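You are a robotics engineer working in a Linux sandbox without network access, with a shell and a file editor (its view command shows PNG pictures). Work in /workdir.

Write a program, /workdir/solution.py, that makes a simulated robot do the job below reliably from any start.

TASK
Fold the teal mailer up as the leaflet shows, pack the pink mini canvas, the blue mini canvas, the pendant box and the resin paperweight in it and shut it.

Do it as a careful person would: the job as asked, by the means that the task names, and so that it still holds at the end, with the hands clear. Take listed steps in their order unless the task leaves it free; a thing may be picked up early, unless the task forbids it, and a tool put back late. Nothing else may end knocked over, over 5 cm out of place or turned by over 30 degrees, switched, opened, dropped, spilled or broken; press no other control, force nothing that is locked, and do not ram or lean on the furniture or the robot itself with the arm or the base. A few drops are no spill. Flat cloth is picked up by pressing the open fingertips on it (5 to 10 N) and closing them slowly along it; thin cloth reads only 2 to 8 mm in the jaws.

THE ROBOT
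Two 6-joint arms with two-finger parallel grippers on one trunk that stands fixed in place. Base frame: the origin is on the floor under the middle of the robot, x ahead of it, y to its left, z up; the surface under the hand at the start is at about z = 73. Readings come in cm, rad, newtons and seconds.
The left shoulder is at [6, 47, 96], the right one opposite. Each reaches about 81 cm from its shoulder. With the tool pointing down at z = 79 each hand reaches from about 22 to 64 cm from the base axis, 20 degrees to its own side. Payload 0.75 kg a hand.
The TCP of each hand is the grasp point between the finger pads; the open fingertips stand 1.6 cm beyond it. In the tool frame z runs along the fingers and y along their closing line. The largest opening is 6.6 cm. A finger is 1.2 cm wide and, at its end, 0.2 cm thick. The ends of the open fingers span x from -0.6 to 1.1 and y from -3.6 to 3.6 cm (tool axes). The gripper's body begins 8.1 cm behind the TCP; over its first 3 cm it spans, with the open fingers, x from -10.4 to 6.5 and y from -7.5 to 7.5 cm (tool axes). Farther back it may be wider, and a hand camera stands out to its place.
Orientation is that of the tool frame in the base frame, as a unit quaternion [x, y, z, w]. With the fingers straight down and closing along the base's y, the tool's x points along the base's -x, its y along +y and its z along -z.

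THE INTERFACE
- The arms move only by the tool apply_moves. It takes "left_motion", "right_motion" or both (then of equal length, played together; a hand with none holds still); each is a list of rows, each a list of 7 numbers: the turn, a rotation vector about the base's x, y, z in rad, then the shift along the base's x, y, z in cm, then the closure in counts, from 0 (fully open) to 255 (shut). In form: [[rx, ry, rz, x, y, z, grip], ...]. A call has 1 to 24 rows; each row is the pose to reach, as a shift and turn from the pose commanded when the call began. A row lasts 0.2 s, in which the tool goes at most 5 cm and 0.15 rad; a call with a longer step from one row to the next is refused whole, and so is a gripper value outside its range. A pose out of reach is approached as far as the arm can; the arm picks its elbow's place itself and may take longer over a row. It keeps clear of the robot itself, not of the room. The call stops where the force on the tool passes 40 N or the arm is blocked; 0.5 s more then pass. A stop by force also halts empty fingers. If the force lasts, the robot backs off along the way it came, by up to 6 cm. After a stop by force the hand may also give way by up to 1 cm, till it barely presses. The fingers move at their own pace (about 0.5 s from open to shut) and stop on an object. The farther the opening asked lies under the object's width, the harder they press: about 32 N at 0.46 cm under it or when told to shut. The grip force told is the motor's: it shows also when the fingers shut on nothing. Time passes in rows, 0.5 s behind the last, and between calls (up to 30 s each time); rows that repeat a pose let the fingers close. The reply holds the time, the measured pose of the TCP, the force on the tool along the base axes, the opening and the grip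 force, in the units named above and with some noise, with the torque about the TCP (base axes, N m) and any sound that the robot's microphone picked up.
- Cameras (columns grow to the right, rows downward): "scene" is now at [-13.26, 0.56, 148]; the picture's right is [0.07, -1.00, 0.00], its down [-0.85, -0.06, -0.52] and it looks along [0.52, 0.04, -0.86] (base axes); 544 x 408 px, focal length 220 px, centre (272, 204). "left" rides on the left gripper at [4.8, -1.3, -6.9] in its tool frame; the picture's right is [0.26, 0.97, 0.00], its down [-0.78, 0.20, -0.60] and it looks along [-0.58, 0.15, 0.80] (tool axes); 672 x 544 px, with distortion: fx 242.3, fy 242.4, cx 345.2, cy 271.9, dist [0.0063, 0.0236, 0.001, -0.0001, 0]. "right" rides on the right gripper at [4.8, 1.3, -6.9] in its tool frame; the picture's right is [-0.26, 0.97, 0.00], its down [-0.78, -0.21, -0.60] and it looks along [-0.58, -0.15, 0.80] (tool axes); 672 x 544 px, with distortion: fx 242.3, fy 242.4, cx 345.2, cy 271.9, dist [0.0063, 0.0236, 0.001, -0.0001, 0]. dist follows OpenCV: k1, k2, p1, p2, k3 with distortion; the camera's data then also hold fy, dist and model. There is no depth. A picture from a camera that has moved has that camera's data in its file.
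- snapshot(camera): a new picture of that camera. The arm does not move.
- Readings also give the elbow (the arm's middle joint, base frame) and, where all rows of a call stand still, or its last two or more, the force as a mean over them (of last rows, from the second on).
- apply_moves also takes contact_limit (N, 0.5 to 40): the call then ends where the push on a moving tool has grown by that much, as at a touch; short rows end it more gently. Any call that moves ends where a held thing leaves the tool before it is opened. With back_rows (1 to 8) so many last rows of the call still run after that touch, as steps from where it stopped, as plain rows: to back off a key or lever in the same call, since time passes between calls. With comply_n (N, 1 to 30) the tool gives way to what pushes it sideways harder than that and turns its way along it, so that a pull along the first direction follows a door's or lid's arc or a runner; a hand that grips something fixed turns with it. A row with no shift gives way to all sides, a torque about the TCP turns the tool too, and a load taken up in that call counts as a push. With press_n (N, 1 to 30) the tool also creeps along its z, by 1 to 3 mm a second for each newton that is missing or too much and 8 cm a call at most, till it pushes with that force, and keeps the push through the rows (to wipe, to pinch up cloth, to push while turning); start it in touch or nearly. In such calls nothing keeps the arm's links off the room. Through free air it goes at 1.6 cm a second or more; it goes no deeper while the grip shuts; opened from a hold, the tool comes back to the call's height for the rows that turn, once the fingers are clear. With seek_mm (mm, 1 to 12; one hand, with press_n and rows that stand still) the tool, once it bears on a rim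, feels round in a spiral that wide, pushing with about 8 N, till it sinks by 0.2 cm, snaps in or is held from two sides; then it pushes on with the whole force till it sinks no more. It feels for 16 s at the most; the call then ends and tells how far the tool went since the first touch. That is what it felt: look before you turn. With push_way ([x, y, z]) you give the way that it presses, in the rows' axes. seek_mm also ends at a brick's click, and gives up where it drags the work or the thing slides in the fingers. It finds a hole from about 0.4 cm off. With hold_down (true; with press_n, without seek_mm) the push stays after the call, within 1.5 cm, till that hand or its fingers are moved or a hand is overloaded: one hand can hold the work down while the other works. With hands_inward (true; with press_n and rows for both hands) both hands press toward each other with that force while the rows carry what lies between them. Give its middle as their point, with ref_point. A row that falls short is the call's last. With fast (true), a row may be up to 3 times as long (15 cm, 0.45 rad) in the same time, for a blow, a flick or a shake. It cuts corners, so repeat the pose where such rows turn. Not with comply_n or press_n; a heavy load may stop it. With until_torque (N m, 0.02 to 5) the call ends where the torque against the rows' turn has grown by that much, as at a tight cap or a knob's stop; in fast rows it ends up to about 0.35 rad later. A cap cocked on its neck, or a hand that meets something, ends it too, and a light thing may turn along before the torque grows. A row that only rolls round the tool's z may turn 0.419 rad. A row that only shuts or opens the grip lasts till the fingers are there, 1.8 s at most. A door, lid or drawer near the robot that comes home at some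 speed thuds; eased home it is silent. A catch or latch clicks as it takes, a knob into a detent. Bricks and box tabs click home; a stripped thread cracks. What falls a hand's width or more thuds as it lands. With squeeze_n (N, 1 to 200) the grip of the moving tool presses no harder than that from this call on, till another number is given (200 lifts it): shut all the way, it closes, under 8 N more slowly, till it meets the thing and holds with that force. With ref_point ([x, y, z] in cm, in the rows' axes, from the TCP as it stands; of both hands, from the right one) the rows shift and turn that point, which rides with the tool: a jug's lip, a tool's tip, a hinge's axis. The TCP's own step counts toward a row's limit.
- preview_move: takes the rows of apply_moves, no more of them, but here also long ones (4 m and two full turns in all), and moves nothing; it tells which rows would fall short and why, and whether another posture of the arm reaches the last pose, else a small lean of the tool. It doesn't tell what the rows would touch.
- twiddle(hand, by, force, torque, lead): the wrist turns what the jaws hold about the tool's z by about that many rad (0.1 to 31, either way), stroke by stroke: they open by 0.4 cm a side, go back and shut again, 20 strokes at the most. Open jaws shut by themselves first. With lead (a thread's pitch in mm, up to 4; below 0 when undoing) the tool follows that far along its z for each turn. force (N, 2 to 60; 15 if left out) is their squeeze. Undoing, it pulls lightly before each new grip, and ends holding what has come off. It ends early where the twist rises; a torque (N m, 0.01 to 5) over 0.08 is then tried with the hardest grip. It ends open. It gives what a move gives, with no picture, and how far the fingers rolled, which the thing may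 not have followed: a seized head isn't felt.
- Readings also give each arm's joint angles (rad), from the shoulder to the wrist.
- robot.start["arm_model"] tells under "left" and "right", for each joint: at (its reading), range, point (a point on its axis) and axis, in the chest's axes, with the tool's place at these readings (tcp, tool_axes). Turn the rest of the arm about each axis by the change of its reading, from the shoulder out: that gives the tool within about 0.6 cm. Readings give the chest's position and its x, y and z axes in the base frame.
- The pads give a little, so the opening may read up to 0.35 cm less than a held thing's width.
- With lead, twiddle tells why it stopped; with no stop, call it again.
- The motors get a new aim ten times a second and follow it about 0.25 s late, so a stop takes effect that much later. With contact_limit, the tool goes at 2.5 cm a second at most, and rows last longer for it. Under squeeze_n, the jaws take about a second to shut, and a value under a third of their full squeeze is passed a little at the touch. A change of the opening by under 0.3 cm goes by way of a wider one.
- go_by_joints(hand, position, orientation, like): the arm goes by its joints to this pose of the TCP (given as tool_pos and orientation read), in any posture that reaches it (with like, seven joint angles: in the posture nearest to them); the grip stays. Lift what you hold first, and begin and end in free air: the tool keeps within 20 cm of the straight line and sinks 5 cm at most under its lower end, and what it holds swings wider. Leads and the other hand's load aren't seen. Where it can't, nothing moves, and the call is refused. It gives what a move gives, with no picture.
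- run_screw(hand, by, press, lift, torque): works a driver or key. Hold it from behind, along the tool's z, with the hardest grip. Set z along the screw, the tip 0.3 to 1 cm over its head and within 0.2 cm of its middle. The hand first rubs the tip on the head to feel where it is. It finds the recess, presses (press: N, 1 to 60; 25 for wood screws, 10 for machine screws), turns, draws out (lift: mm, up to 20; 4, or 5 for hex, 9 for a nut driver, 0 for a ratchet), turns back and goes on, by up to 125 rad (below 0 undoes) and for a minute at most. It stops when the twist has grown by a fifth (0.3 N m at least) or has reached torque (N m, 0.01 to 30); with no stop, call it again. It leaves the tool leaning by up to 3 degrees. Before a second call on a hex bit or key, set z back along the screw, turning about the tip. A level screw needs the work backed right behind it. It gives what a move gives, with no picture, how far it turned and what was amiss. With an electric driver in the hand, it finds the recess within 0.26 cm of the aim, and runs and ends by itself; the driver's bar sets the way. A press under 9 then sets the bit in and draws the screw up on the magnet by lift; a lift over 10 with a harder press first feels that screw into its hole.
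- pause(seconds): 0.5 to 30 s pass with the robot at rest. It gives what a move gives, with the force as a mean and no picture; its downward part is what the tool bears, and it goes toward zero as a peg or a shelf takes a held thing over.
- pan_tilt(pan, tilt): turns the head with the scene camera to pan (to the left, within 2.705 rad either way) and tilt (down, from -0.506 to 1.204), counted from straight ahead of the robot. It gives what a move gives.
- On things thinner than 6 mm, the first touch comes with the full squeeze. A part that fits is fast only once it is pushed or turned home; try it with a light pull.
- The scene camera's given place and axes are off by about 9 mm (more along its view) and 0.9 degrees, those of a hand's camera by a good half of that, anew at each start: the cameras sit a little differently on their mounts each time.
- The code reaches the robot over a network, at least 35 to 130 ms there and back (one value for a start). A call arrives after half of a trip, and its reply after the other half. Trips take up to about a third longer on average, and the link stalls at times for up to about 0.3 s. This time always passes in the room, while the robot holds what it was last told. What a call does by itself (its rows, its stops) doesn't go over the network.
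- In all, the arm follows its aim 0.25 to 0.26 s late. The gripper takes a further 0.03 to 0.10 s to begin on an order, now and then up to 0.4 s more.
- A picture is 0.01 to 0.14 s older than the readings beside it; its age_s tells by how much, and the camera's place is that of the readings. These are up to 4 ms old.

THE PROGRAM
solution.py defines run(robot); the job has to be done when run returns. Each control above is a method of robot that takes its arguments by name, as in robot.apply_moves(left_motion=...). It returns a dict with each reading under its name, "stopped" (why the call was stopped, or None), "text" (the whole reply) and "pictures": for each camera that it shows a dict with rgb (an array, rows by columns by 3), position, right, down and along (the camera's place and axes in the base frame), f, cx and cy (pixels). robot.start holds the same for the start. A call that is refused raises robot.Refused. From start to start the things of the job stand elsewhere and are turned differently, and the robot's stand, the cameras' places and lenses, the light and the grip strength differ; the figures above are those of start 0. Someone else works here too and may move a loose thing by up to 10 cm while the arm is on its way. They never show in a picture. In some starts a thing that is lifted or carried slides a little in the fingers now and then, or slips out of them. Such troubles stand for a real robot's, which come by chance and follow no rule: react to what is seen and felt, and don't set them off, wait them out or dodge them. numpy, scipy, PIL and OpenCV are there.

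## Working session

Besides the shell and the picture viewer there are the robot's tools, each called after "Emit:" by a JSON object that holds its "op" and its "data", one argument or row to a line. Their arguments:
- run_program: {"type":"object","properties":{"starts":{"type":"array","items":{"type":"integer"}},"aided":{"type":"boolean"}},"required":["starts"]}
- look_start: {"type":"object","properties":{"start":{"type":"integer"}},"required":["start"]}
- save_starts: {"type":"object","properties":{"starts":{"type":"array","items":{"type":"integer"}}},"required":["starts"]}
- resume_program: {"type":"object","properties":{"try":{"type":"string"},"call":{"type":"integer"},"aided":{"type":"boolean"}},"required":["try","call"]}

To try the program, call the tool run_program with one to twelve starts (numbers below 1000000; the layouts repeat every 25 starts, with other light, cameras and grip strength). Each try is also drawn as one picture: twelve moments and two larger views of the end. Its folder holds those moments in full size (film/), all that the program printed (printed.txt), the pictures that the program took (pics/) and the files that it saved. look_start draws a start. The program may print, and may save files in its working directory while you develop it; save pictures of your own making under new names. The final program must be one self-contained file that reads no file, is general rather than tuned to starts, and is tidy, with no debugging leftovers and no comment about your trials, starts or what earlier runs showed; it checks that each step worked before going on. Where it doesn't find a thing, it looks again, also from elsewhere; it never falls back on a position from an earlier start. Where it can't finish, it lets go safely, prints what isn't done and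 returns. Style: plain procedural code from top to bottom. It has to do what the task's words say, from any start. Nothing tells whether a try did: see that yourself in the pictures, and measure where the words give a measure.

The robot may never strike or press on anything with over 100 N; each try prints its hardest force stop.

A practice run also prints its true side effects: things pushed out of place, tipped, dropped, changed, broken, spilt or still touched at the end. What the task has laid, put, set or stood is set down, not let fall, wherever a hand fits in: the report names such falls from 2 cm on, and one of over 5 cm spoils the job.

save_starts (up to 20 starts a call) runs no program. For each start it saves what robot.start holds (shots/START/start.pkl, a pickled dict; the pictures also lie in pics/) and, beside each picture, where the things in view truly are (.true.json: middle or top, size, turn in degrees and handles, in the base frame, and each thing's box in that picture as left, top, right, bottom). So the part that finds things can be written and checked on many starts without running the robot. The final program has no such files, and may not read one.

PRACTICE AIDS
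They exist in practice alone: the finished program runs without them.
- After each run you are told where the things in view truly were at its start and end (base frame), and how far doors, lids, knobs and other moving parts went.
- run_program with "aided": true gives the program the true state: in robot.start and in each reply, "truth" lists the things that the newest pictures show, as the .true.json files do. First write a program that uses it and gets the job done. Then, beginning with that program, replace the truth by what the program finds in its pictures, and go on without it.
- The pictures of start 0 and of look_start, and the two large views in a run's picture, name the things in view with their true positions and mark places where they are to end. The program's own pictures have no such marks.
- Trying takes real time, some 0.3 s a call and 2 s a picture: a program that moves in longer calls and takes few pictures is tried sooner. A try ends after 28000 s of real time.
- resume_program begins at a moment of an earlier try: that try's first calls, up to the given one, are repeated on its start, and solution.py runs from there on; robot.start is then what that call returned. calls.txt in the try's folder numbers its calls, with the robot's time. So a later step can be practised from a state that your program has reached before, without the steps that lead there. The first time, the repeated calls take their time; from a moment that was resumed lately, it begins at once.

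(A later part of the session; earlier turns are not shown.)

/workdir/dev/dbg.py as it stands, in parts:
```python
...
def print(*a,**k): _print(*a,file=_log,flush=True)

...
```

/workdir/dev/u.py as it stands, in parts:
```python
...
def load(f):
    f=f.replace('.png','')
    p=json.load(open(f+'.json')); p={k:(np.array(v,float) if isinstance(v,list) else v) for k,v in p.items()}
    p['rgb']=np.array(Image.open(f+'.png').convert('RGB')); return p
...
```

```bash
cd /workdir/dev; cat seg.sh; for s in 7 9; do echo "=========== $s"; awk '/CHECKPOINT pack_bluecanvas0/{f=1} /CHECKPOINT pack_bluecanvas1/{f=0} f' ../runs/085_start$s/log.txt | cut -d'|' -f1 | cut -c1-170 | head -70; done
```

```text
#!/bin/bash
# seg.sh RUN CHECKPOINT [width] [grep -v]: the log from a checkpoint to the end of that step
awk -v c="CHECKPOINT $2 " 'index($0,c)==1{p=1} p{print} p&&/^## true/{exit}' /workdir/runs/$1/log.txt | grep -v -E "${4:-^$}" | sed -E 's/, 73\.[0-9]\]/]/; s/\. / /g; s/\.\]/]/g; s/  +/ /g; s/\[ /[/g; s/(bear|fear|inner|outer|top|wing)([LR])=/\1\2/g; s/(back|front|lid|tuck)=/\1/g' | cut -c1-${3:-200}
=========== 7
CHECKPOINT pack_bluecanvas0 556 t 1079.2
> 556 station 44 37 -65 4
< 556 station -> True t1079 wall1369 M[43.89 37.62] -63 
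   scene blue canvas (array([ 45.37, -39.26,  74.6 ]), 148) true ([43.7, -5.3], 75.7, -94.0, 0)
   choice ('right', 0, 25)
> 558 take_thing_right_bluecanvas
  560 t1087 travel<take_thing r [ 69.2 -33.9   4.6] e1.0 F[4. 1. 4.] w6.60 
   thing right blue canvas (array([ 45.74, -39.39,  74.6 ]), 170) true ([43.7, -5.3], 75.7, -94.0, 0)
  562 t1089 take_thing<pack r [ 69.6 -33.    4.4] e0.2 F[14.  5. -5.] w6.60 
   thing right blue canvas (array([ 44.28, -39.55,  74.6 ]), 92) true ([43.7, -5.3], 75.7, -94.0, 0)
  564 t1092 take_thing<pack r [ 69.  -34.7   2.5] e2.7 F[ 8.  1. -1.] w6.60 
   TEXT 565 ['right hand out of reach, approached as far as the arm can: row 1 (row 1: joint 6 at its end (1 is at the shoulder); short by 1.0 cm and 0.052 rad)']
  565 t1093 settle<take_thing r [ 69.  -34.8   2.4] e2.7 F[ 9.  1. -2.] w6.60 
   TEXT 566 ['right hand out of reach, approached as far as the arm can: row 1 (row 1: joint 6 at its end (1 is at the shoulder); short by 0.7 cm and 0.035 rad)']
  566 t1094 settle<take_thing r [ 69.1 -34.8   2.4] e2.6 F[ 7.  2. -4.] w6.60 
   TEXT 567 ['right hand out of reach, approached as far as the arm can: row 1 (row 1: joint 6 at its end (1 is at the shoulder); short by 0.9 cm and 0.035 rad)']
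  567 t1095 take_thing<pack r [ 69.2 -34.4   2.3] e3.1 F[6. 0. 1.] w6.60 
   TEXT 568 ['right hand out of reach, approached as far as the arm can: row 1 (row 1: joint 6 at its end (1 is at the shoulder); short by 0.9 cm and 0.035 rad)']
  568 t1096 settle<take_thing r [ 69.3 -34.3   1.8] e2.9 F[ 1. -1.  4.] w6.60 
  569 t1100 take_thing<pack r [ 69.3 -34.5   1.6] e0.3 F[-1. -2.  2.] w0.00 
  570 t1101 unpinch<let_go r [ 69.4 -34.5   1.6] e0.3 F[-7. -2.  3.] w6.60 
  571 t1102 let_go<take_thing r [ 69.3 -34.7   6.9] e0.7 F[-0. -1. -6.] w6.60 
< 571 take_thing_right_bluecanvas -> None t1102 wall1393 M[43.89 37.62] -63 
  572 t1107 travel<park l [-27.4  -0.8  29.4] e0.4 F[ 2. -0. -9.] w6.60 
  574 t1114 travel<park r [ 67.4 -49.9  29.2] e1.1 F[11.  1.  4.] w6.60 
   scene blue canvas (array([ 45.37, -39.25,  74.6 ]), 148) true ([43.7, -5.3], 75.7, -94.0, 0)
   choice ('right', 0, 25)
> 576 take_thing_right_bluecanvas
  578 t1121 travel<take_thing r [ 69.1 -33.8   4.5] e1.0 F[4. 2. 4.] w6.60 
   thing right blue canvas (array([ 45.96, -39.21,  74.6 ]), 165) true ([43.7, -5.3], 75.7, -94.0, 0)
  580 t1123 take_thing<pack r [ 69.5 -32.7   4.5] e0.2 F[15.  5. -6.] w6.60 
   thing right blue canvas (array([ 44.69, -39.91,  74.6 ]), -175) true ([43.7, -5.3], 75.7, -94.0, 0)
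  582 t1124 take_thing<pack r [ 69.5 -34.3   2.8] e0.2 F[12.  6. -6.] w6.60 
  583 t1125 take_thing<pack r [ 69.5 -34.4   1. ] e0.7 F[-14.  -1.  24.] w6.60 
  STOP 584 stopped in row 1 (right hand): the force on the tool passed its limit at 40 N (the readings are from after the stop); the commande
  584 t1126 settle<take_thing r [ 69.6 -34.3   1.1] e0.7 F[-2.  0.  5.] w6.60 
  585 t1130 take_thing<pack r [ 69.6 -34.4   1.1] e0.1 F[-0.  0.  0.] w0.00 
  586 t1132 unpinch<let_go r [ 69.6 -34.3   1.1] e0.1 F[2. 1. 2.] w6.57 
  587 t1133 let_go<take_thing r [ 69.6 -34.4   7. ] e0.1 F[ 1.  1. -7.] w6.57 
< 587 take_thing_right_bluecanvas -> None t1133 wall1426 M[43.89 37.62] -63 
  588 t1138 travel<park r [ 67.2 -49.7  28.9] e0.7 F[11.  2.  3.] w6.57 
   scene blue canvas (array([ 44.73, -39.92,  74.6 ]), 0) true ([43.7, -5.3], 75.7, -94.0, 0)
   choice ('right', 180, 25)
> 590 take_thing_right_bluecanvas
  591 t1144 travel<take_thing r [ 69.5 -34.7   4.7] e0.9 F[4. 2. 5.] w6.57 
   thing right blue canvas (array([ 44.25, -40.26,  74.6 ]), 4) true ([43.7, -5.3], 75.7, -94.0, 0)
  593 t1145 take_thing<pack r [ 69.7 -34.9   2.6] e0.2 F[3. 2. 4.] w6.57 
  594 t1146 take_thing<pack r [ 69.7 -34.8   0.6] e0.3 F[-13.  -4.  14.] w6.53 
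  595 t1153 take_thing<pack r [ 69.7 -34.5   0.8] e0.3 F[-6.  0. 15.] w2.67 
  596 t1154 unpinch<let_go r [ 69.6 -34.4   0.6] e0.4 F[-6. -2.  8.] w6.57 
  597 t1155 let_go<take_thing r [ 69.6 -34.6   6.6] e0.3 F[-0. -1. -8.] w6.57 
< 597 take_thing_right_bluecanvas -> None t1155 wall1448 M[43.89 37.62] -63 
  598 t1160 travel<park r [ 67.5 -49.7  29. ] e0.8 F[11.  2.  3.] w6.57 
   scene blue canvas (array([ 48.63, -37.77,  75.7 ]), 5) true ([43.7, -5.3], 75.7, -94.0, 0)
   choice ('right', 180, 25)
> 600 take_thing_right_bluecanvas
  601 t1166 travel<take_thing r [ 69.2 -30.5   5.4] e1.4 F[-2. -1.  4.] w6.57 
   thing right blue canvas (array([ 49.31, -37.4 ,  75.7 ]), 93) true ([43.7, -5.3], 75.7, -94.0, 0)
< 602 take_thing_right_bluecanvas -> None t1166 wall1459 M[43.89 37.62] -63 
  603 t1171 travel<park r [ 67.4 -49.3  29.4] e1.3 F[11.  3.  2.] w6.57 
   scene blue canvas (array([ 48.79, -39.21,  74.6 ]), 5) true ([43.7, -5.3], 75.7, -94.0, 0)
   choice ('right', 180, 25)
> 605 take_thing_right_bluecanvas
  606 t1178 travel<take_thing r [ 70.7 -31.1   4.4] e1.4 F[-2. -0.  6.] w6.57 
   thing right blue canvas (array([ 48.19, -39.52,  74.6 ]), 4) true ([43.7, -5.3], 75.7, -94.0, 0)
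  608 t1179 take_thing<pack r [ 70.9 -30.8   2.6] e0.3 F[4. 2. 4.] w6.57 
  609 t1180 settle<take_thing r [ 70.6 -31.    2.4] e0.2 F[12.  3. -7.] w6.57 
  610 t1180 settle<take_thing r [ 70.9 -31.    2.8] e0.3 F[-3. -1. -7.] w6.57 
  611 t1182 take_thing<pack r [ 70.8 -30.9   0.6] e0.2 F[-11.  -4.   8.] w6.57 
  612 t1188 take_thing<pack r [ 70.8 -30.7   0.7] e0.3 F[-4.  1. 11.] w1.35 
=========== 9
CHECKPOINT pack_bluecanvas0 471 t 974.0
> 471 station 44 37 -65 4
< 471 station -> True t974 wall1187 M[43.87 36.29] -64 
   scene blue canvas (array([ 43.72, -37.48,  75.7 ]), 7) true ([44.6, -17.5], 75.7, -50.0, 0)
   choice ('right', 180, 25)
> 473 take_thing_right_bluecanvas
  474 t981 travel<take_thing r [ 66.4 -33.1   5.5] e1.3 F[ 1. -0.  5.] w6.59 
   thing right blue canvas (array([ 45.27, -38.28,  75.7 ]), 2) true ([44.6, -17.5], 75.7, -50.0, 0)
  476 t982 take_thing<pack r [ 67.5 -31.6   5.5] e0.2 F[-13.  -6.   2.] w6.59 
   thing right blue canvas (array([ 45.89, -38.29,  75.7 ]), 2) true ([44.6, -17.5], 75.7, -50.0, 0)
  478 t983 take_thing<pack r [ 67.9 -30.9   3.7] e0.1 F[-12.  -4.   4.] w6.59 
  479 t984 take_thing<pack r [ 68.  -30.9   1.5] e0.1 F[-12.  -6.   5.] w6.59 
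  480 t988 take_thing<pack r [ 67.9 -30.7   1.5] e0.2 F[-7. -2.  4.] w0.00 
  481 t989 unpinch<let_go r [ 67.9 -30.7   1.5] e0.2 F[-6. -3.  3.] w6.57 
  482 t990 let_go<take_thing r [ 67.8 -30.5   7.6] e0.3 F[-3. -2. -7.] w6.57 
< 482 take_thing_right_bluecanvas -> None t990 wall1205 M[43.87 36.29] -64 
  483 t996 travel<park l [-28.5  -0.7  29.5] e0.4 F[ 1. -2. -8.] w6.59 
  484 t1001 travel<park r [ 66.8 -48.   29.3] e1.1 F[11.  2.  4.] w6.57 
   scene blue canvas (array([ 43.73, -37.5 ,  75.7 ]), 8) true ([44.6, -17.5], 75.7, -50.0, 0)
   choice ('right', 180, 25)
> 486 take_thing_right_bluecanvas
  487 t1007 travel<take_thing r [ 66.4 -33.    5.7] e1.0 F[3. 2. 4.] w6.57 
   thing right blue canvas (array([ 45.29, -38.27,  75.7 ]), 3) true ([44.6, -17.5], 75.7, -50.0, 0)
  489 t1009 take_thing<pack r [ 67.6 -31.7   5.4] e0.3 F[-13.  -6.   2.] w6.57 
   thing right blue canvas (array([ 45.77, -38.81,  75.7 ]), 3) true ([44.6, -17.5], 75.7, -50.0, 0)
  491 t1010 take_thing<pack r [ 68.3 -31.1   3.7] e0.2 F[-11.  -4.   4.] w6.57 
  492 t1011 take_thing<pack r [ 68.4 -31.1   1.5] e0.1 F[-7. -2.  6.] w6.57 
  493 t1015 take_thing<pack r [ 68.5 -31.1   1.4] e0.2 F[-8. -4.  4.] w0.00 
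  494 t1016 unpinch<let_go r [ 68.5 -31.    1.4] e0.2 F[-6. -2.  3.] w6.59 
  495 t1017 let_go<take_thing r [ 68.3 -31.2   7.6] e0.3 F[-4. -2. -8.] w6.59 
< 495 take_thing_right_bluecanvas -> None t1017 wall1229 M[43.87 36.29] -64 
  496 t1022 travel<park r [ 66.7 -48.   29. ] e0.9 F[11.  2.  3.] w6.59 
   scene blue canvas (array([ 43.81, -37.47,  75.7 ]), 6) true ([44.6, -17.5], 75.7, -50.0, 0)
   choice ('right', 180, 25)
> 498 take_thing_right_bluecanvas
  499 t1028 travel<take_thing r [ 66.5 -32.8   5.8] e0.9 F[4. 1. 4.] w6.59 
   thing right blue canvas (array([ 45.48, -38.5 ,  75.7 ]), 3) true ([44.6, -17.5], 75.7, -50.0, 0)
  501 t1029 take_thing<pack r [ 67.9 -31.6   5.3] e0.3 F[-13.  -6.   2.] w6.59 
   thing right blue canvas (array([ 45.85, -38.74,  75.7 ]), 3) true ([44.6, -17.5], 75.7, -50.0, 0)
  503 t1030 take_thing<pack r [ 68.3 -31.    3.8] e0.1 F[-12.  -4.   5.] w6.59 
  504 t1032 take_thing<pack r [ 68.3 -30.9   1.6] e0.3 F[-4. -2.  4.] w6.59 
  505 t1035 take_thing<pack r [ 68.4 -31.    1.4] e0.2 F[-3. -1.  4.] w0.00 
  506 t1037 unpinch<let_go r [ 68.3 -31.    1.4] e0.3 F[-12.  -6.   4.] w6.59 
  507 t1038 let_go<take_thing r [ 68.3 -31.    7.6] e0.3 F[-4. -1. -7.] w6.59 
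< 507 take_thing_right_bluecanvas -> None t1038 wall1248 M[43.87 36.29] -64 
  508 t1042 travel<park r [ 66.7 -48.   29.2] e1.0 F[12.  2.  4.] w6.59 
   scene blue canvas (array([ 43.81, -37.48,  75.7 ]), 7) true ([44.6, -17.5], 75.7, -50.0, 0)
   choice ('right', 180, 25)
> 510 take_thing_right_bluecanvas
  511 t1049 travel<take_thing r [ 66.2 -33.1   5.7] e1.1 F[-1. -0.  4.] w6.59 
   thing right blue canvas (array([ 45.37, -39.04,  75.7 ]), 2) true ([44.6, -17.5], 75.7, -50.0, 0)
  513 t1050 take_thing<pack r [ 68.2 -31.9   5.4] e0.3 F[-13.  -6.   3.] w6.59 
   thing right blue canvas (array([ 45.91, -38.81,  75.7 ]), 2) true ([44.6, -17.5], 75.7, -50.0, 0)
  515 t1051 take_thing<pack r [ 68.4 -31.    3.7] e0.1 F[-12.  -5.   4.] w6.59 
  516 t1052 take_thing<pack r [ 68.5 -31.    1.5] e0.1 F[-12.  -5.   4.] w6.59 
  517 t1056 take_thing<pack r [ 68.5 -30.9   1.4] e0.2 F[-8. -4.  3.] w0.00 
  518 t1057 unpinch<let_go r [ 68.5 -30.8   1.4] e0.2 F[-8. -4.  4.] w6.59 
  519 t1058 let_go<take_thing r [ 68.4 -30.8   7.5] e0.2 F[-4. -1. -7.] w6.59 
< 519 take_thing_right_bluecanvas -> None t1058 wall1270 M[43.87 36.29] -64 
  520 t1063 travel<park r [ 66.8 -48.   29.2] e1.0 F[11.  2.  4.] w6.59 
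   scene blue canvas (array([ 43.93, -37.45,  75.7 ]), 2) true ([44.6, -17.5], 75.7, -50.0, 0)
   choice ('right', 180, 25)
> 522 take_thing_right_bluecanvas
  523 t1070 travel<take_thing r [ 66.3 -32.8   5.7] e1.0 F[-1. -1.  4.] w6.59 
   thing right blue canvas (array([ 45.66, -39.06,  75.7 ]), 2) true ([44.6, -17.5], 75.7, -50.0, 0)
  525 t1071 take_thing<pack r [ 68.4 -31.5   5.4] e0.2 F[-11.  -4.   4.] w6.59 
   thing right blue canvas (array([ 46.07, -38.79,  75.7 ]), 2) true ([44.6, -17.5], 75.7, -50.0, 0)
  527 t1072 take_thing<pack r [ 68.6 -30.9   3.7] e0.2 F[-12.  -4.   5.] w6.59 
  528 t1073 settle<take_thing r [ 68.5 -31.    3.7] e0.1 F[-12.  -6.   2.] w6.59 
  529 t1074 take_thing<pack r [ 68.4 -30.7   1.6] e0.2 F[-3. -0.  4.] w6.59 
```

```bash
cd /workdir; for s in 10 14; do echo "=== $s"; grep -E "scene (blue|pink)|choice" runs/085_start$s/log.txt | head -8; done; ls runs/085_start7/pics | grep scene | tail -12; ls shots | head -40; cat dev/p_see.py
```

```text
=== 10
   scene pink canvas (array([40.29, -6.64, 75.7 ]), 115) true ([39.3, -6.4], 75.7, -64.0, 0)
   choice ('right', 180, 25)
   choice ('left', 0, 25)
   scene blue canvas (array([ 39.83, -39.55,  74.6 ]), 7) true ([42.8, -13.8], 75.7, -71.0, 0)
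   choice ('right', 180, 25)
   scene blue canvas (array([ 39.12, -39.62,  75.7 ]), 6) true ([42.8, -13.8], 75.7, -71.0, 0)
   choice ('right', 180, 25)
   scene blue canvas (array([ 39.11, -39.62,  75.7 ]), 6) true ([42.8, -13.8], 75.7, -71.0, 0)
=== 14
   scene pink canvas (array([30.63, -7.18, 75.7 ]), 165) true ([28.1, -7.0], 75.7, -15.0, 0)
   choice ('left', 0, 25)
   scene blue canvas (array([39.37, -9.7 , 75.7 ]), 159) true ([36.0, -9.1], 75.7, -22.0, 0)
   choice ('right', 180, 25)
   choice ('right', 180, 25)
   choice ('left', 180, 25)
   scene blue canvas (array([35.23, 13.23, 74.6 ]), 14) true ([32.8, 12.4], 76.4, -24.0, 14)
   choice ('left', 180, 25)
648_scene.json
648_scene.png
660_scene.json
660_scene.png
671_scene.json
671_scene.png
676_scene.json
676_scene.png
681_scene.json
681_scene.png
691_scene.json
691_scene.png
0
1
10
11
12
13
14
15
16
17
18
19
2
20
21
22
23
24
3
4
5
6
7
8
9


# ---------------------------------------------------------------- finding the mailer
def silhouette_miss(pic, cam, angles):
    """How many of a grid of pixels gainsay this shape of the mailer."""
    if 'grid' not in channels(pic):
        h, w = pic['teal'].shape
        step = 2 if w < 600 else 6
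        v, u = np.mgrid[2:h:step, 2:w:step].reshape(2, -1)
        pale = (pic['light'] > 0.4) & ~pic['is_teal']
        pic['grid'] = rays_of(pic, np.eye(4), np.c_[u, v].astype(float)), pic['is_teal'][v, u], pale[v, u]
    rays, teal, pale = pic['grid']
    hit = cast(fold(angles), cam[:3, 3], rays @ cam[:3, :3].T) >= 0
    return int(np.sum(hit & pale) + np.sum(~hit & teal))


def search_mailer(pic, angles, xs, ys, yaws):
    """The poses on a grid at which the mailer covers most teal in a picture of the scene camera, best first."""
    cam, points = camera_of(channels(pic)), surface(angles)
    score = cv2.GaussianBlur(pic['is_teal'] - 1.0 * ((pic['light'] > 0.4) & ~pic['is_teal']), (0, 0), 1.2).astype(np.float32)
    places = np.array([(x, y, TABLE) for x in xs for y in ys])
    found = []
    for yaw in yaws:
        total = sample(score, project(pic, cam, places[:, None] + points @ turn_about(UP, yaw).T)).mean(1)
        found.append((total.max(), flat_pose(*places[total.argmax(), :2], yaw)))
    return [T for _, T in sorted(found, key=lambda f: -f[0])]


def level(T):
    return flat_pose(T[0, 3], T[1, 3], yaw_of(T))


def mailer_in_scene(pic, angles, near=None):
    """The mailer's pose in a picture of the scene camera, or None."""
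    if near is None:
        grid = np.arange(20, 64, 1.5), np.arange(-14, 60, 1.5), np.arange(-180, 180, 6)
    else:
        span = np.arange(-15, 15.1, 1.25)
        grid = near[0, 3] + span, near[1, 3] + span, yaw_of(near) + np.arange(-60, 61, 6)
    fits = []
    for T in search_mailer(pic, angles, *grid)[:4]:
        cam = np.linalg.inv(T) @ camera_of(pic)
        w, _, matched, total = fit_view(pic, lambda w: nudge(w) @ cam, [0.004, 0.004, 0.1, 2, 2, 0.6], angles, {}, (6, 4, 3, 3))
        fits.append((matched, total, level(T @ np.linalg.inv(nudge(w)))))
    matched, total, T = max(fits, key=lambda f: f[0])
    return T if matched > 0.3 * total and matched > 40 else None


def fit_hand_view(pic, view, slack, angles, loose, wide, start=None):
    """Fits the mailer to a hand camera's picture, and tries other angles for the loose creases."""
    reaches = (40, 28, 18, 12, 8, 5, 3, 3) if wide > 1 else (20, 12, 8, 5, 3, 3)
    near = {name: min(doubt, 8) for name, doubt in loose.items()}
    best = fit_view(pic, view, slack, angles, near, reaches, start)
    tried = {**dict.fromkeys(loose, 0.0), **best[1]}
    for name, doubt in loose.items():
        if doubt > 8:
            options = [a for a in angles.get(name, 0.0) + np.arange(-doubt, doubt + 1, 6.0) if a > -6] + [tried[name]]
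            tried[name] = min(options, key=lambda a: silhouette_miss(pic, view(best[0]), {**tried, name: a}))
    if any(tried[name] != best[1].get(name) for name in loose):
        other = fit_view(pic, view, slack, tried, near, reaches[-5:], best[0])
        best = min(best, other, key=lambda f: silhouette_miss(pic, view(f[0]), f[1]))
    return best


def seek_in_view(pic, view, slack, angles, loose):
    """Fits the mailer from the likeliest of many offsets."""
    trials = np.random.default_rng(0).normal(size=(160, len(slack))) * slack
    starts = [None] + sorted(trials, key=lambda w: silhouette_miss(pic, view(w), angles))[:3]
    return max((fit_hand_view(pic, view, slack, angles, loose, 2, w) for w in starts), key=lambda fit: fit[2] ** 2 / (fit[3] + 1))
```

```bash
cd /workdir; awk '/CHECKPOINT pack_bluecanvas0/{f=1} /CHECKPOINT pack_bluecanvas1/{f=0} f' runs/085_start14/log.txt | cut -d'|' -f1 | cut -c1-150 | head -75; for s in 7 9 10 14; do ls runs/085_start$s/pics | grep scene.png | tr '\n' ' '; echo; done; python3 -c "
import json;d=json.load(open('shots/7/pics/000_scene.true.json'))
for e in (d if isinstance(d,list) else d['things']): print({k:v for k,v in e.items() if k in('name','centre','size','yaw','foot_top_z')})" | grep -v "mailer's"
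```

```text
CHECKPOINT pack_bluecanvas0 506 t 1010.0
> 506 station 44 37 -65 4
< 506 station -> True t1010 wall1268 M[43.95 35.4 ] -67 
   scene blue canvas (array([39.37, -9.7 , 75.7 ]), 159) true ([36.0, -9.1], 75.7, -22.0, 0)
   choice ('right', 180, 25)
> 508 take_thing_right_bluecanvas
  509 t1015 travel<take_thing r [ 40.2 -22.7   5.2] e1.7 F[-4. -4.  5.] w6.60 
   thing right blue canvas (array([35.12, -8.55, 75.7 ]), 159) true ([36.0, -9.1], 75.7, -22.0, 0)
  511 t1017 take_thing<pack r [ 37.1 -24.7   5.7] e0.6 F[ 9. 10. -7.] w6.60 
   thing right blue canvas (array([35.24, -8.27, 75.7 ]), 160) true ([36.0, -9.1], 75.7, -22.0, 0)
  513 t1018 take_thing<pack r [ 36.7 -25.1   3.8] e0.3 F[2. 2. 6.] w6.60 
  514 t1019 settle<take_thing r [ 36.8 -25.    3.6] e0.1 F[-9. -7.  4.] w6.60 
  515 t1020 take_thing<pack r [ 36.9 -24.9   1.6] e0.1 F[-0.  0.  4.] w6.60 
  516 t1022 take_thing<pack r [ 36.9 -24.8   1.6] e0.1 F[2. 3. 7.] w4.92 
  517 t1023 take_thing<pack r [ 37.  -24.9   4.4] e0.3 F[ 7.  9. -9.] w4.92 
< 517 take_thing_right_bluecanvas -> val t1023 wall1285 M[43.95 35.4 ] -67 
  518 t1026 travel<pack r [ 31.1 -10.1   4.1] e0.7 F[-13. -18.   3.] w4.92 
  519 t1027 set_down<pack r [ 30.9 -10.2   2.1] e0.2 F[2. 3. 4.] w4.92 
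  520 t1028 settle<set_down r [ 30.8 -10.3   1.9] e0.1 F[-12. -15.   4.] w4.92 
  521 t1028 set_down<pack r [30.6 -9.7  1.5] e1.5 F[-6. -8. 12.] w4.92 
  522 t1030 unpinch<let_go r [30.7 -9.7  1.3] e1.2 F[ -9. -13.  10.] w6.57 
  523 t1031 let_go<set_down r [ 30.8 -10.1   7.5] e1.8 F[ 1. -1. -7.] w6.60 
   choice ('right', 180, 25)
> 523 take_thing_right_bluecanvas
  524 t1032 travel<take_thing r [ 31.2 -10.    5.8] e0.6 F[-4. -4.  4.] w6.60 
   thing right blue canvas (array([46.77,  2.71, 74.6 ]), 142) true ([47.6, 2.5], 75.8, -38.0, 10)
  526 t1033 take_thing<pack r [ 31.1 -10.1   2.5] e0.2 F[-13. -15.   5.] w6.60 
  527 t1034 take_thing<pack r [ 31.  -10.    1.2] e0.9 F[3. 6. 9.] w6.60 
  528 t1035 settle<take_thing r [31.  -9.9  1.2] e0.9 F[-15. -16.  12.] w6.60 
  529 t1037 take_thing<pack r [ 30.6 -10.    1.2] e0.4 F[-1.  4. 14.] w5.05 
  530 t1038 take_thing<pack r [ 31.7 -10.5   1.4] e2.3 F[13. 16. -9.] w5.08 
< 530 take_thing_right_bluecanvas -> val t1038 wall1303 M[43.95 35.4 ] -67 
  531 t1040 travel<pack r [ 16.7 -20.3   5. ] e0.4 F[ -3. -10.  -2.] w5.08 
  532 t1041 set_down<pack r [ 16.9 -20.9   2.4] e0.7 F[1. 3. 5.] w4.98 
  533 t1042 settle<set_down r [ 16.8 -20.4   2.3] e0.4 F[ -8. -18.   6.] w4.98 
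  534 t1043 settle<set_down r [ 16.7 -20.3   2.3] e0.4 F[ -4. -10.   7.] w4.98 
  535 t1044 set_down<pack r [ 16.2 -20.    1.6] e1.6 F[ -6. -16.  16.] w4.92 
  536 t1046 unpinch<let_go r [ 15.8 -20.4   1.5] e1.6 F[-5. -8. 16.] w6.57 
  537 t1047 let_go<set_down r [ 16.5 -20.7   6.8] e2.8 F[ 1.  2. -7.] w6.60 
   choice ('left', 180, 25)
  539 t1053 travel<park r [ 68.5 -43.8  30.9] e2.6 F[11.  2.  4.] w6.60 
> 539 take_thing_left_bluecanvas
  540 t1056 travel<take_thing l [ 16.  -20.6   4.5] e1.2 F[-6. 13.  3.] w6.60 
   thing left blue canvas None true ([32.8, 12.4], 76.4, -24.0, 14)
< 541 take_thing_left_bluecanvas -> None t1056 wall1321 M[43.95 35.4 ] -67 
  543 t1064 travel<park l [-28.5  -2.1  30.6] e1.8 F[9. 3. 4.] w6.60 
   scene blue canvas (array([35.23, 13.23, 74.6 ]), 14) true ([32.8, 12.4], 76.4, -24.0, 14)
   choice ('left', 180, 25)
> 545 take_thing_left_bluecanvas
  547 t1072 travel<take_thing l [ 16.3 -16.2   4.4] e1.3 F[ 4. -2.  5.] w6.60 
   thing left blue canvas (array([32.16, 11.55, 74.6 ]), -24) true ([32.8, 12.4], 76.4, -24.0, 14)
< 548 take_thing_left_bluecanvas -> None t1072 wall1336 M[43.95 35.4 ] -67 
  550 t1079 travel<park l [-29.   -2.1  30.3] e1.2 F[ 3.  0. -7.] w6.60 
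   scene blue canvas (array([35.26, 13.23, 74.6 ]), 14) true ([32.8, 12.4], 76.4, -24.0, 14)
   choice ('left', 180, 25)
> 552 take_thing_left_bluecanvas
  554 t1087 travel<take_thing l [ 16.2 -16.7   4.8] e1.0 F[ 4. -1.  5.] w6.60 
   thing left blue canvas (array([32.3 , 11.54, 74.6 ]), -24) true ([32.8, 12.4], 76.4, -24.0, 14)
< 555 take_thing_left_bluecanvas -> None t1087 wall1352 M[43.95 35.4 ] -67 
## 555 pack_bluecanvas -> False t1087 wall1352 M[43.95 35.4 ] -67 back=86 bearL=90 bearR=90 fearL=90 fearR=90 front=87 innerL=98 innerR=98 outerL=90 o
## true back=85 bearL=90 bearR=90 fearL=90 fearR=90 front=87 innerL=99 innerR=101 outerL=90 outerR=90 topL=80 topR=78 wingL=84 wingR=86
000_scene.png 005_scene.png 024_scene.png 043_scene.png 062_scene.png 080_scene.png 097_scene.png 102_scene.png 121_scene.png 139_scene.png 172_scene.png 177_scene.png 199_scene.png 212_scene.png 226_scene.png 240_scene.png 260_scene.png 273_scene.png 296_scene.png 310_scene.png 330_scene.png 341_scene.png 357_scene.png 370_scene.png 386_scene.png 400_scene.png 422_scene.png 451_scene.png 461_scene.png 496_scene.png 517_scene.png 533_scene.png 553_scene.png 571_scene.png 580_scene.png 601_scene.png 619_scene.png 633_scene.png 643_scene.png 648_scene.png 660_scene.png 671_scene.png 676_scene.png 681_scene.png 691_scene.png 
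000_scene.png 005_scene.png 023_scene.png 042_scene.png 059_scene.png 076_scene.png 082_scene.png 103_scene.png 126_scene.png 139_scene.png 152_scene.png 165_scene.png 187_scene.png 201_scene.png 221_scene.png 236_scene.png 248_scene.png 264_scene.png 278_scene.png 298_scene.png 329_scene.png 341_scene.png 375_scene.png 399_scene.png 415_scene.png 435_scene.png 456_scene.png 461_scene.png 472_scene.png 512_scene.png 525_scene.png 537_scene.png 549_scene.png 561_scene.png 574_scene.png 586_scene.png 598_scene.png 610_scene.png 622_scene.png 
000_scene.png 005_scene.png 023_scene.png 040_scene.png 057_scene.png 074_scene.png 080_scene.png 098_scene.png 119_scene.png 151_scene.png 156_scene.png 170_scene.png 192_scene.png 205_scene.png 217_scene.png 229_scene.png 250_scene.png 263_scene.png 283_scene.png 295_scene.png 309_scene.png 322_scene.png 336_scene.png 350_scene.png 371_scene.png 404_scene.png 415_scene.png 450_scene.png 473_scene.png 489_scene.png 511_scene.png 529_scene.png 538_scene.png 574_scene.png 587_scene.png 599_scene.png 609_scene.png 620_scene.png 631_scene.png 642_scene.png 654_scene.png 666_scene.png 678_scene.png 
000_scene.png 005_scene.png 011_scene.png 031_scene.png 050_scene.png 068_scene.png 093_scene.png 107_scene.png 121_scene.png 135_scene.png 156_scene.png 180_scene.png 194_scene.png 208_scene.png 228_scene.png 243_scene.png 257_scene.png 272_scene.png 286_scene.png 306_scene.png 350_scene.png 361_scene.png 435_scene.png 456_scene.png 472_scene.png 493_scene.png 513_scene.png 524_scene.png 548_scene.png 585_scene.png 592_scene.png 599_scene.png 606_scene.png 613_scene.png 618_scene.png 625_scene.png 
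{'name': 'teal mailer', 'centre': [31.9, 33.9, 73.1], 'size': [19.6, 11.8, 0.3], 'yaw': -112.0, 'foot_top_z': [73.0, 73.3]}
{'name': 'pink mini canvas', 'centre': [43.3, 4.4, 74.9], 'size': [5.0, 7.0, 1.6], 'yaw': -90.0, 'foot_top_z': [74.1, 75.7]}
{'name': 'teal mailer inside', 'size': [15.2, 9.1], 'yaw': -112.0}
{'name': 'blue mini canvas', 'centre': [43.3, -3.8, 74.9], 'size': [5.0, 7.0, 1.6], 'yaw': -97.0, 'foot_top_z': [74.1, 75.7]}
{'name': 'pendant box', 'centre': [54.3, 3.6, 75.0], 'size': [4.6, 4.6, 1.8], 'yaw': -100.0, 'foot_top_z': [74.1, 75.9]}
{'name': 'resin paperweight', 'centre': [54.2, -4.6, 75.0], 'size': [4.8, 4.8, 1.8], 'yaw': -94.0, 'foot_top_z': [74.1, 75.9]}
{'name': 'teal mailer back wall', 'centre': [40.1, 30.5, 73.1]}
{'name': 'teal mailer right outer wall', 'centre': [27.2, 22.0, 73.1]}
{'name': 'teal mailer front wall', 'centre': [23.8, 37.1, 73.1]}
{'name': 'teal mailer right back ear', 'centre': [35.4, 19.4, 73.1]}
{'name': 'teal mailer right wall top', 'centre': [26.0, 19.0, 73.1]}
{'name': 'teal mailer right front ear', 'centre': [19.4, 25.9, 73.1]}
{'name': 'teal mailer left outer wall', 'centre': [36.7, 45.7, 73.1]}
{'name': 'teal mailer lid', 'centre': [48.1, 27.3, 73.1]}
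{'name': 'teal mailer left back ear', 'centre': [44.5, 41.8, 73.1]}
{'name': 'purple poured coaster', 'centre': [46.5, -40.5, 73.4], 'size': [9.5, 9.5, 0.8], 'yaw': -86.0, 'foot_top_z': [73.0, 73.8]}
```

```bash
cd /workdir; python3 - <<'E'
from PIL import Image
import glob
ims=[('085_start7','580'),('085_start9','512'),('085_start10','574'),('085_start14','548')]
W=Image.new('RGB',(1500,1000))
for i,(r,n) in enumerate(ims):
    im=Image.open(f'runs/{r}/pics/{n}_scene.png').crop((150,60,450,260)).resize((750,500),Image.LANCZOS); W.paste(im,(i%2*750,i//2*500))
W.save('dev/m.png')
import json,numpy as np
rows=[]
for s in range(25):
    d=json.load(open(f'shots/{s}/pics/000_scene.true.json'))
    d=d if isinstance(d,list) else d['things']
    print(s,' | '.join(f"{e['name'][:12]} {e['centre'][0]:.0f},{e['centre'][1]:.0f} {e.get('yaw',0):.0f}" for e in d if not e['name'].startswith('teal')))
E
```

```text
0 pink mini ca 50,-23 138 | blue mini ca 44,-18 131 | pendant box 43,-31 128 | resin paperw 37,-26 134 | order board 44,-25 134
1 pink mini ca 58,-26 79 | blue mini ca 59,-18 72 | pendant box 47,-23 69 | resin paperw 48,-15 75 | order board 53,-20 75
2 pink mini ca 35,-28 -44 | blue mini ca 40,-33 -51 | pendant box 43,-20 -54 | resin paperw 49,-26 -48 | order board 42,-26 -48
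3 pink mini ca 46,-12 -33 | blue mini ca 53,-16 -40 | pendant box 52,-3 -43 | resin paperw 59,-8 -37 | order board 53,-10 -37
4 pink mini ca 36,-10 -161 | blue mini ca 28,-13 -168 | pendant box 38,-21 -171 | resin paperw 31,-24 -165 | order board 33,-17 -165
5 pink mini ca 56,-18 97 | blue mini ca 55,-10 90 | pendant box 45,-19 87 | resin paperw 44,-11 93 | order board 50,-14 93
6 pink mini ca 48,-25 126 | blue mini ca 43,-18 119 | pendant box 39,-31 116 | resin paperw 34,-24 122 | order board 41,-24 122
7 pink mini ca 43,4 -90 | blue mini ca 43,-4 -97 | pendant box 54,4 -100 | resin paperw 54,-5 -94 | purple poure 46,-40 -86
8 pink mini ca 56,-27 101 | blue mini ca 55,-19 94 | pendant box 45,-28 91 | resin paperw 44,-20 97
9 pink mini ca 39,-12 -43 | blue mini ca 45,-18 -50 | pendant box 46,-4 -53 | resin paperw 52,-10 -47 | order board 46,-11 -47
10 pink mini ca 39,-6 -64 | blue mini ca 43,-14 -71 | pendant box 50,-2 -74 | resin paperw 53,-10 -68
11 pink mini ca 46,-21 169 | blue mini ca 38,-19 162 | pendant box 44,-32 159 | resin paperw 36,-30 165 | order board 41,-26 165
12 pink mini ca 47,-5 -96 | blue mini ca 46,-13 -103 | pendant box 58,-7 -106 | resin paperw 57,-15 -100
13 pink mini ca 58,-30 59 | blue mini ca 62,-23 52 | pendant box 49,-24 49 | resin paperw 54,-17 55 | order board 56,-23 55
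14 pink mini ca 28,-7 -15 | blue mini ca 36,-9 -22 | pendant box 32,3 -25 | resin paperw 40,1 -19 | order board 34,-3 -19
15 pink mini ca 40,-15 38 | blue mini ca 46,-10 31 | pendant box 33,-6 28 | resin paperw 40,-1 34 | order board 40,-8 34
16 pink mini ca 45,2 -91 | blue mini ca 45,-6 -98 | pendant box 56,2 -101 | resin paperw 56,-7 -95 | order board 50,-2 -95
17 pink mini ca 53,-15 -162 | blue mini ca 45,-17 -169 | pendant box 56,-26 -172 | resin paperw 48,-28 -166 | order board 50,-22 -166
18 pink mini ca 42,-25 29 | blue mini ca 50,-21 22 | pendant box 38,-15 19 | resin paperw 45,-11 25 | order board 44,-18 25
19 pink mini ca 39,-10 -58 | blue mini ca 43,-17 -65 | pendant box 49,-5 -68 | resin paperw 53,-12 -62
20 pink mini ca 51,-13 160 | blue mini ca 43,-10 153 | pendant box 46,-23 150 | resin paperw 39,-20 156
21 pink mini ca 32,-11 -97 | blue mini ca 31,-19 -104 | pendant box 42,-13 -107 | resin paperw 41,-21 -101 | order board 37,-16 -101
22 pink mini ca 52,-6 -175 | blue mini ca 43,-7 178 | pendant box 52,-18 175 | resin paperw 44,-18 -179
23 pink mini ca 44,-10 -62 | blue mini ca 48,-17 -69 | pendant box 54,-6 -72 | resin paperw 58,-13 -66
24 pink mini ca 40,-24 -38 | blue mini ca 46,-29 -45 | pendant box 47,-16 -48 | resin paperw 54,-21 -42 | order board 47,-22 -42
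```

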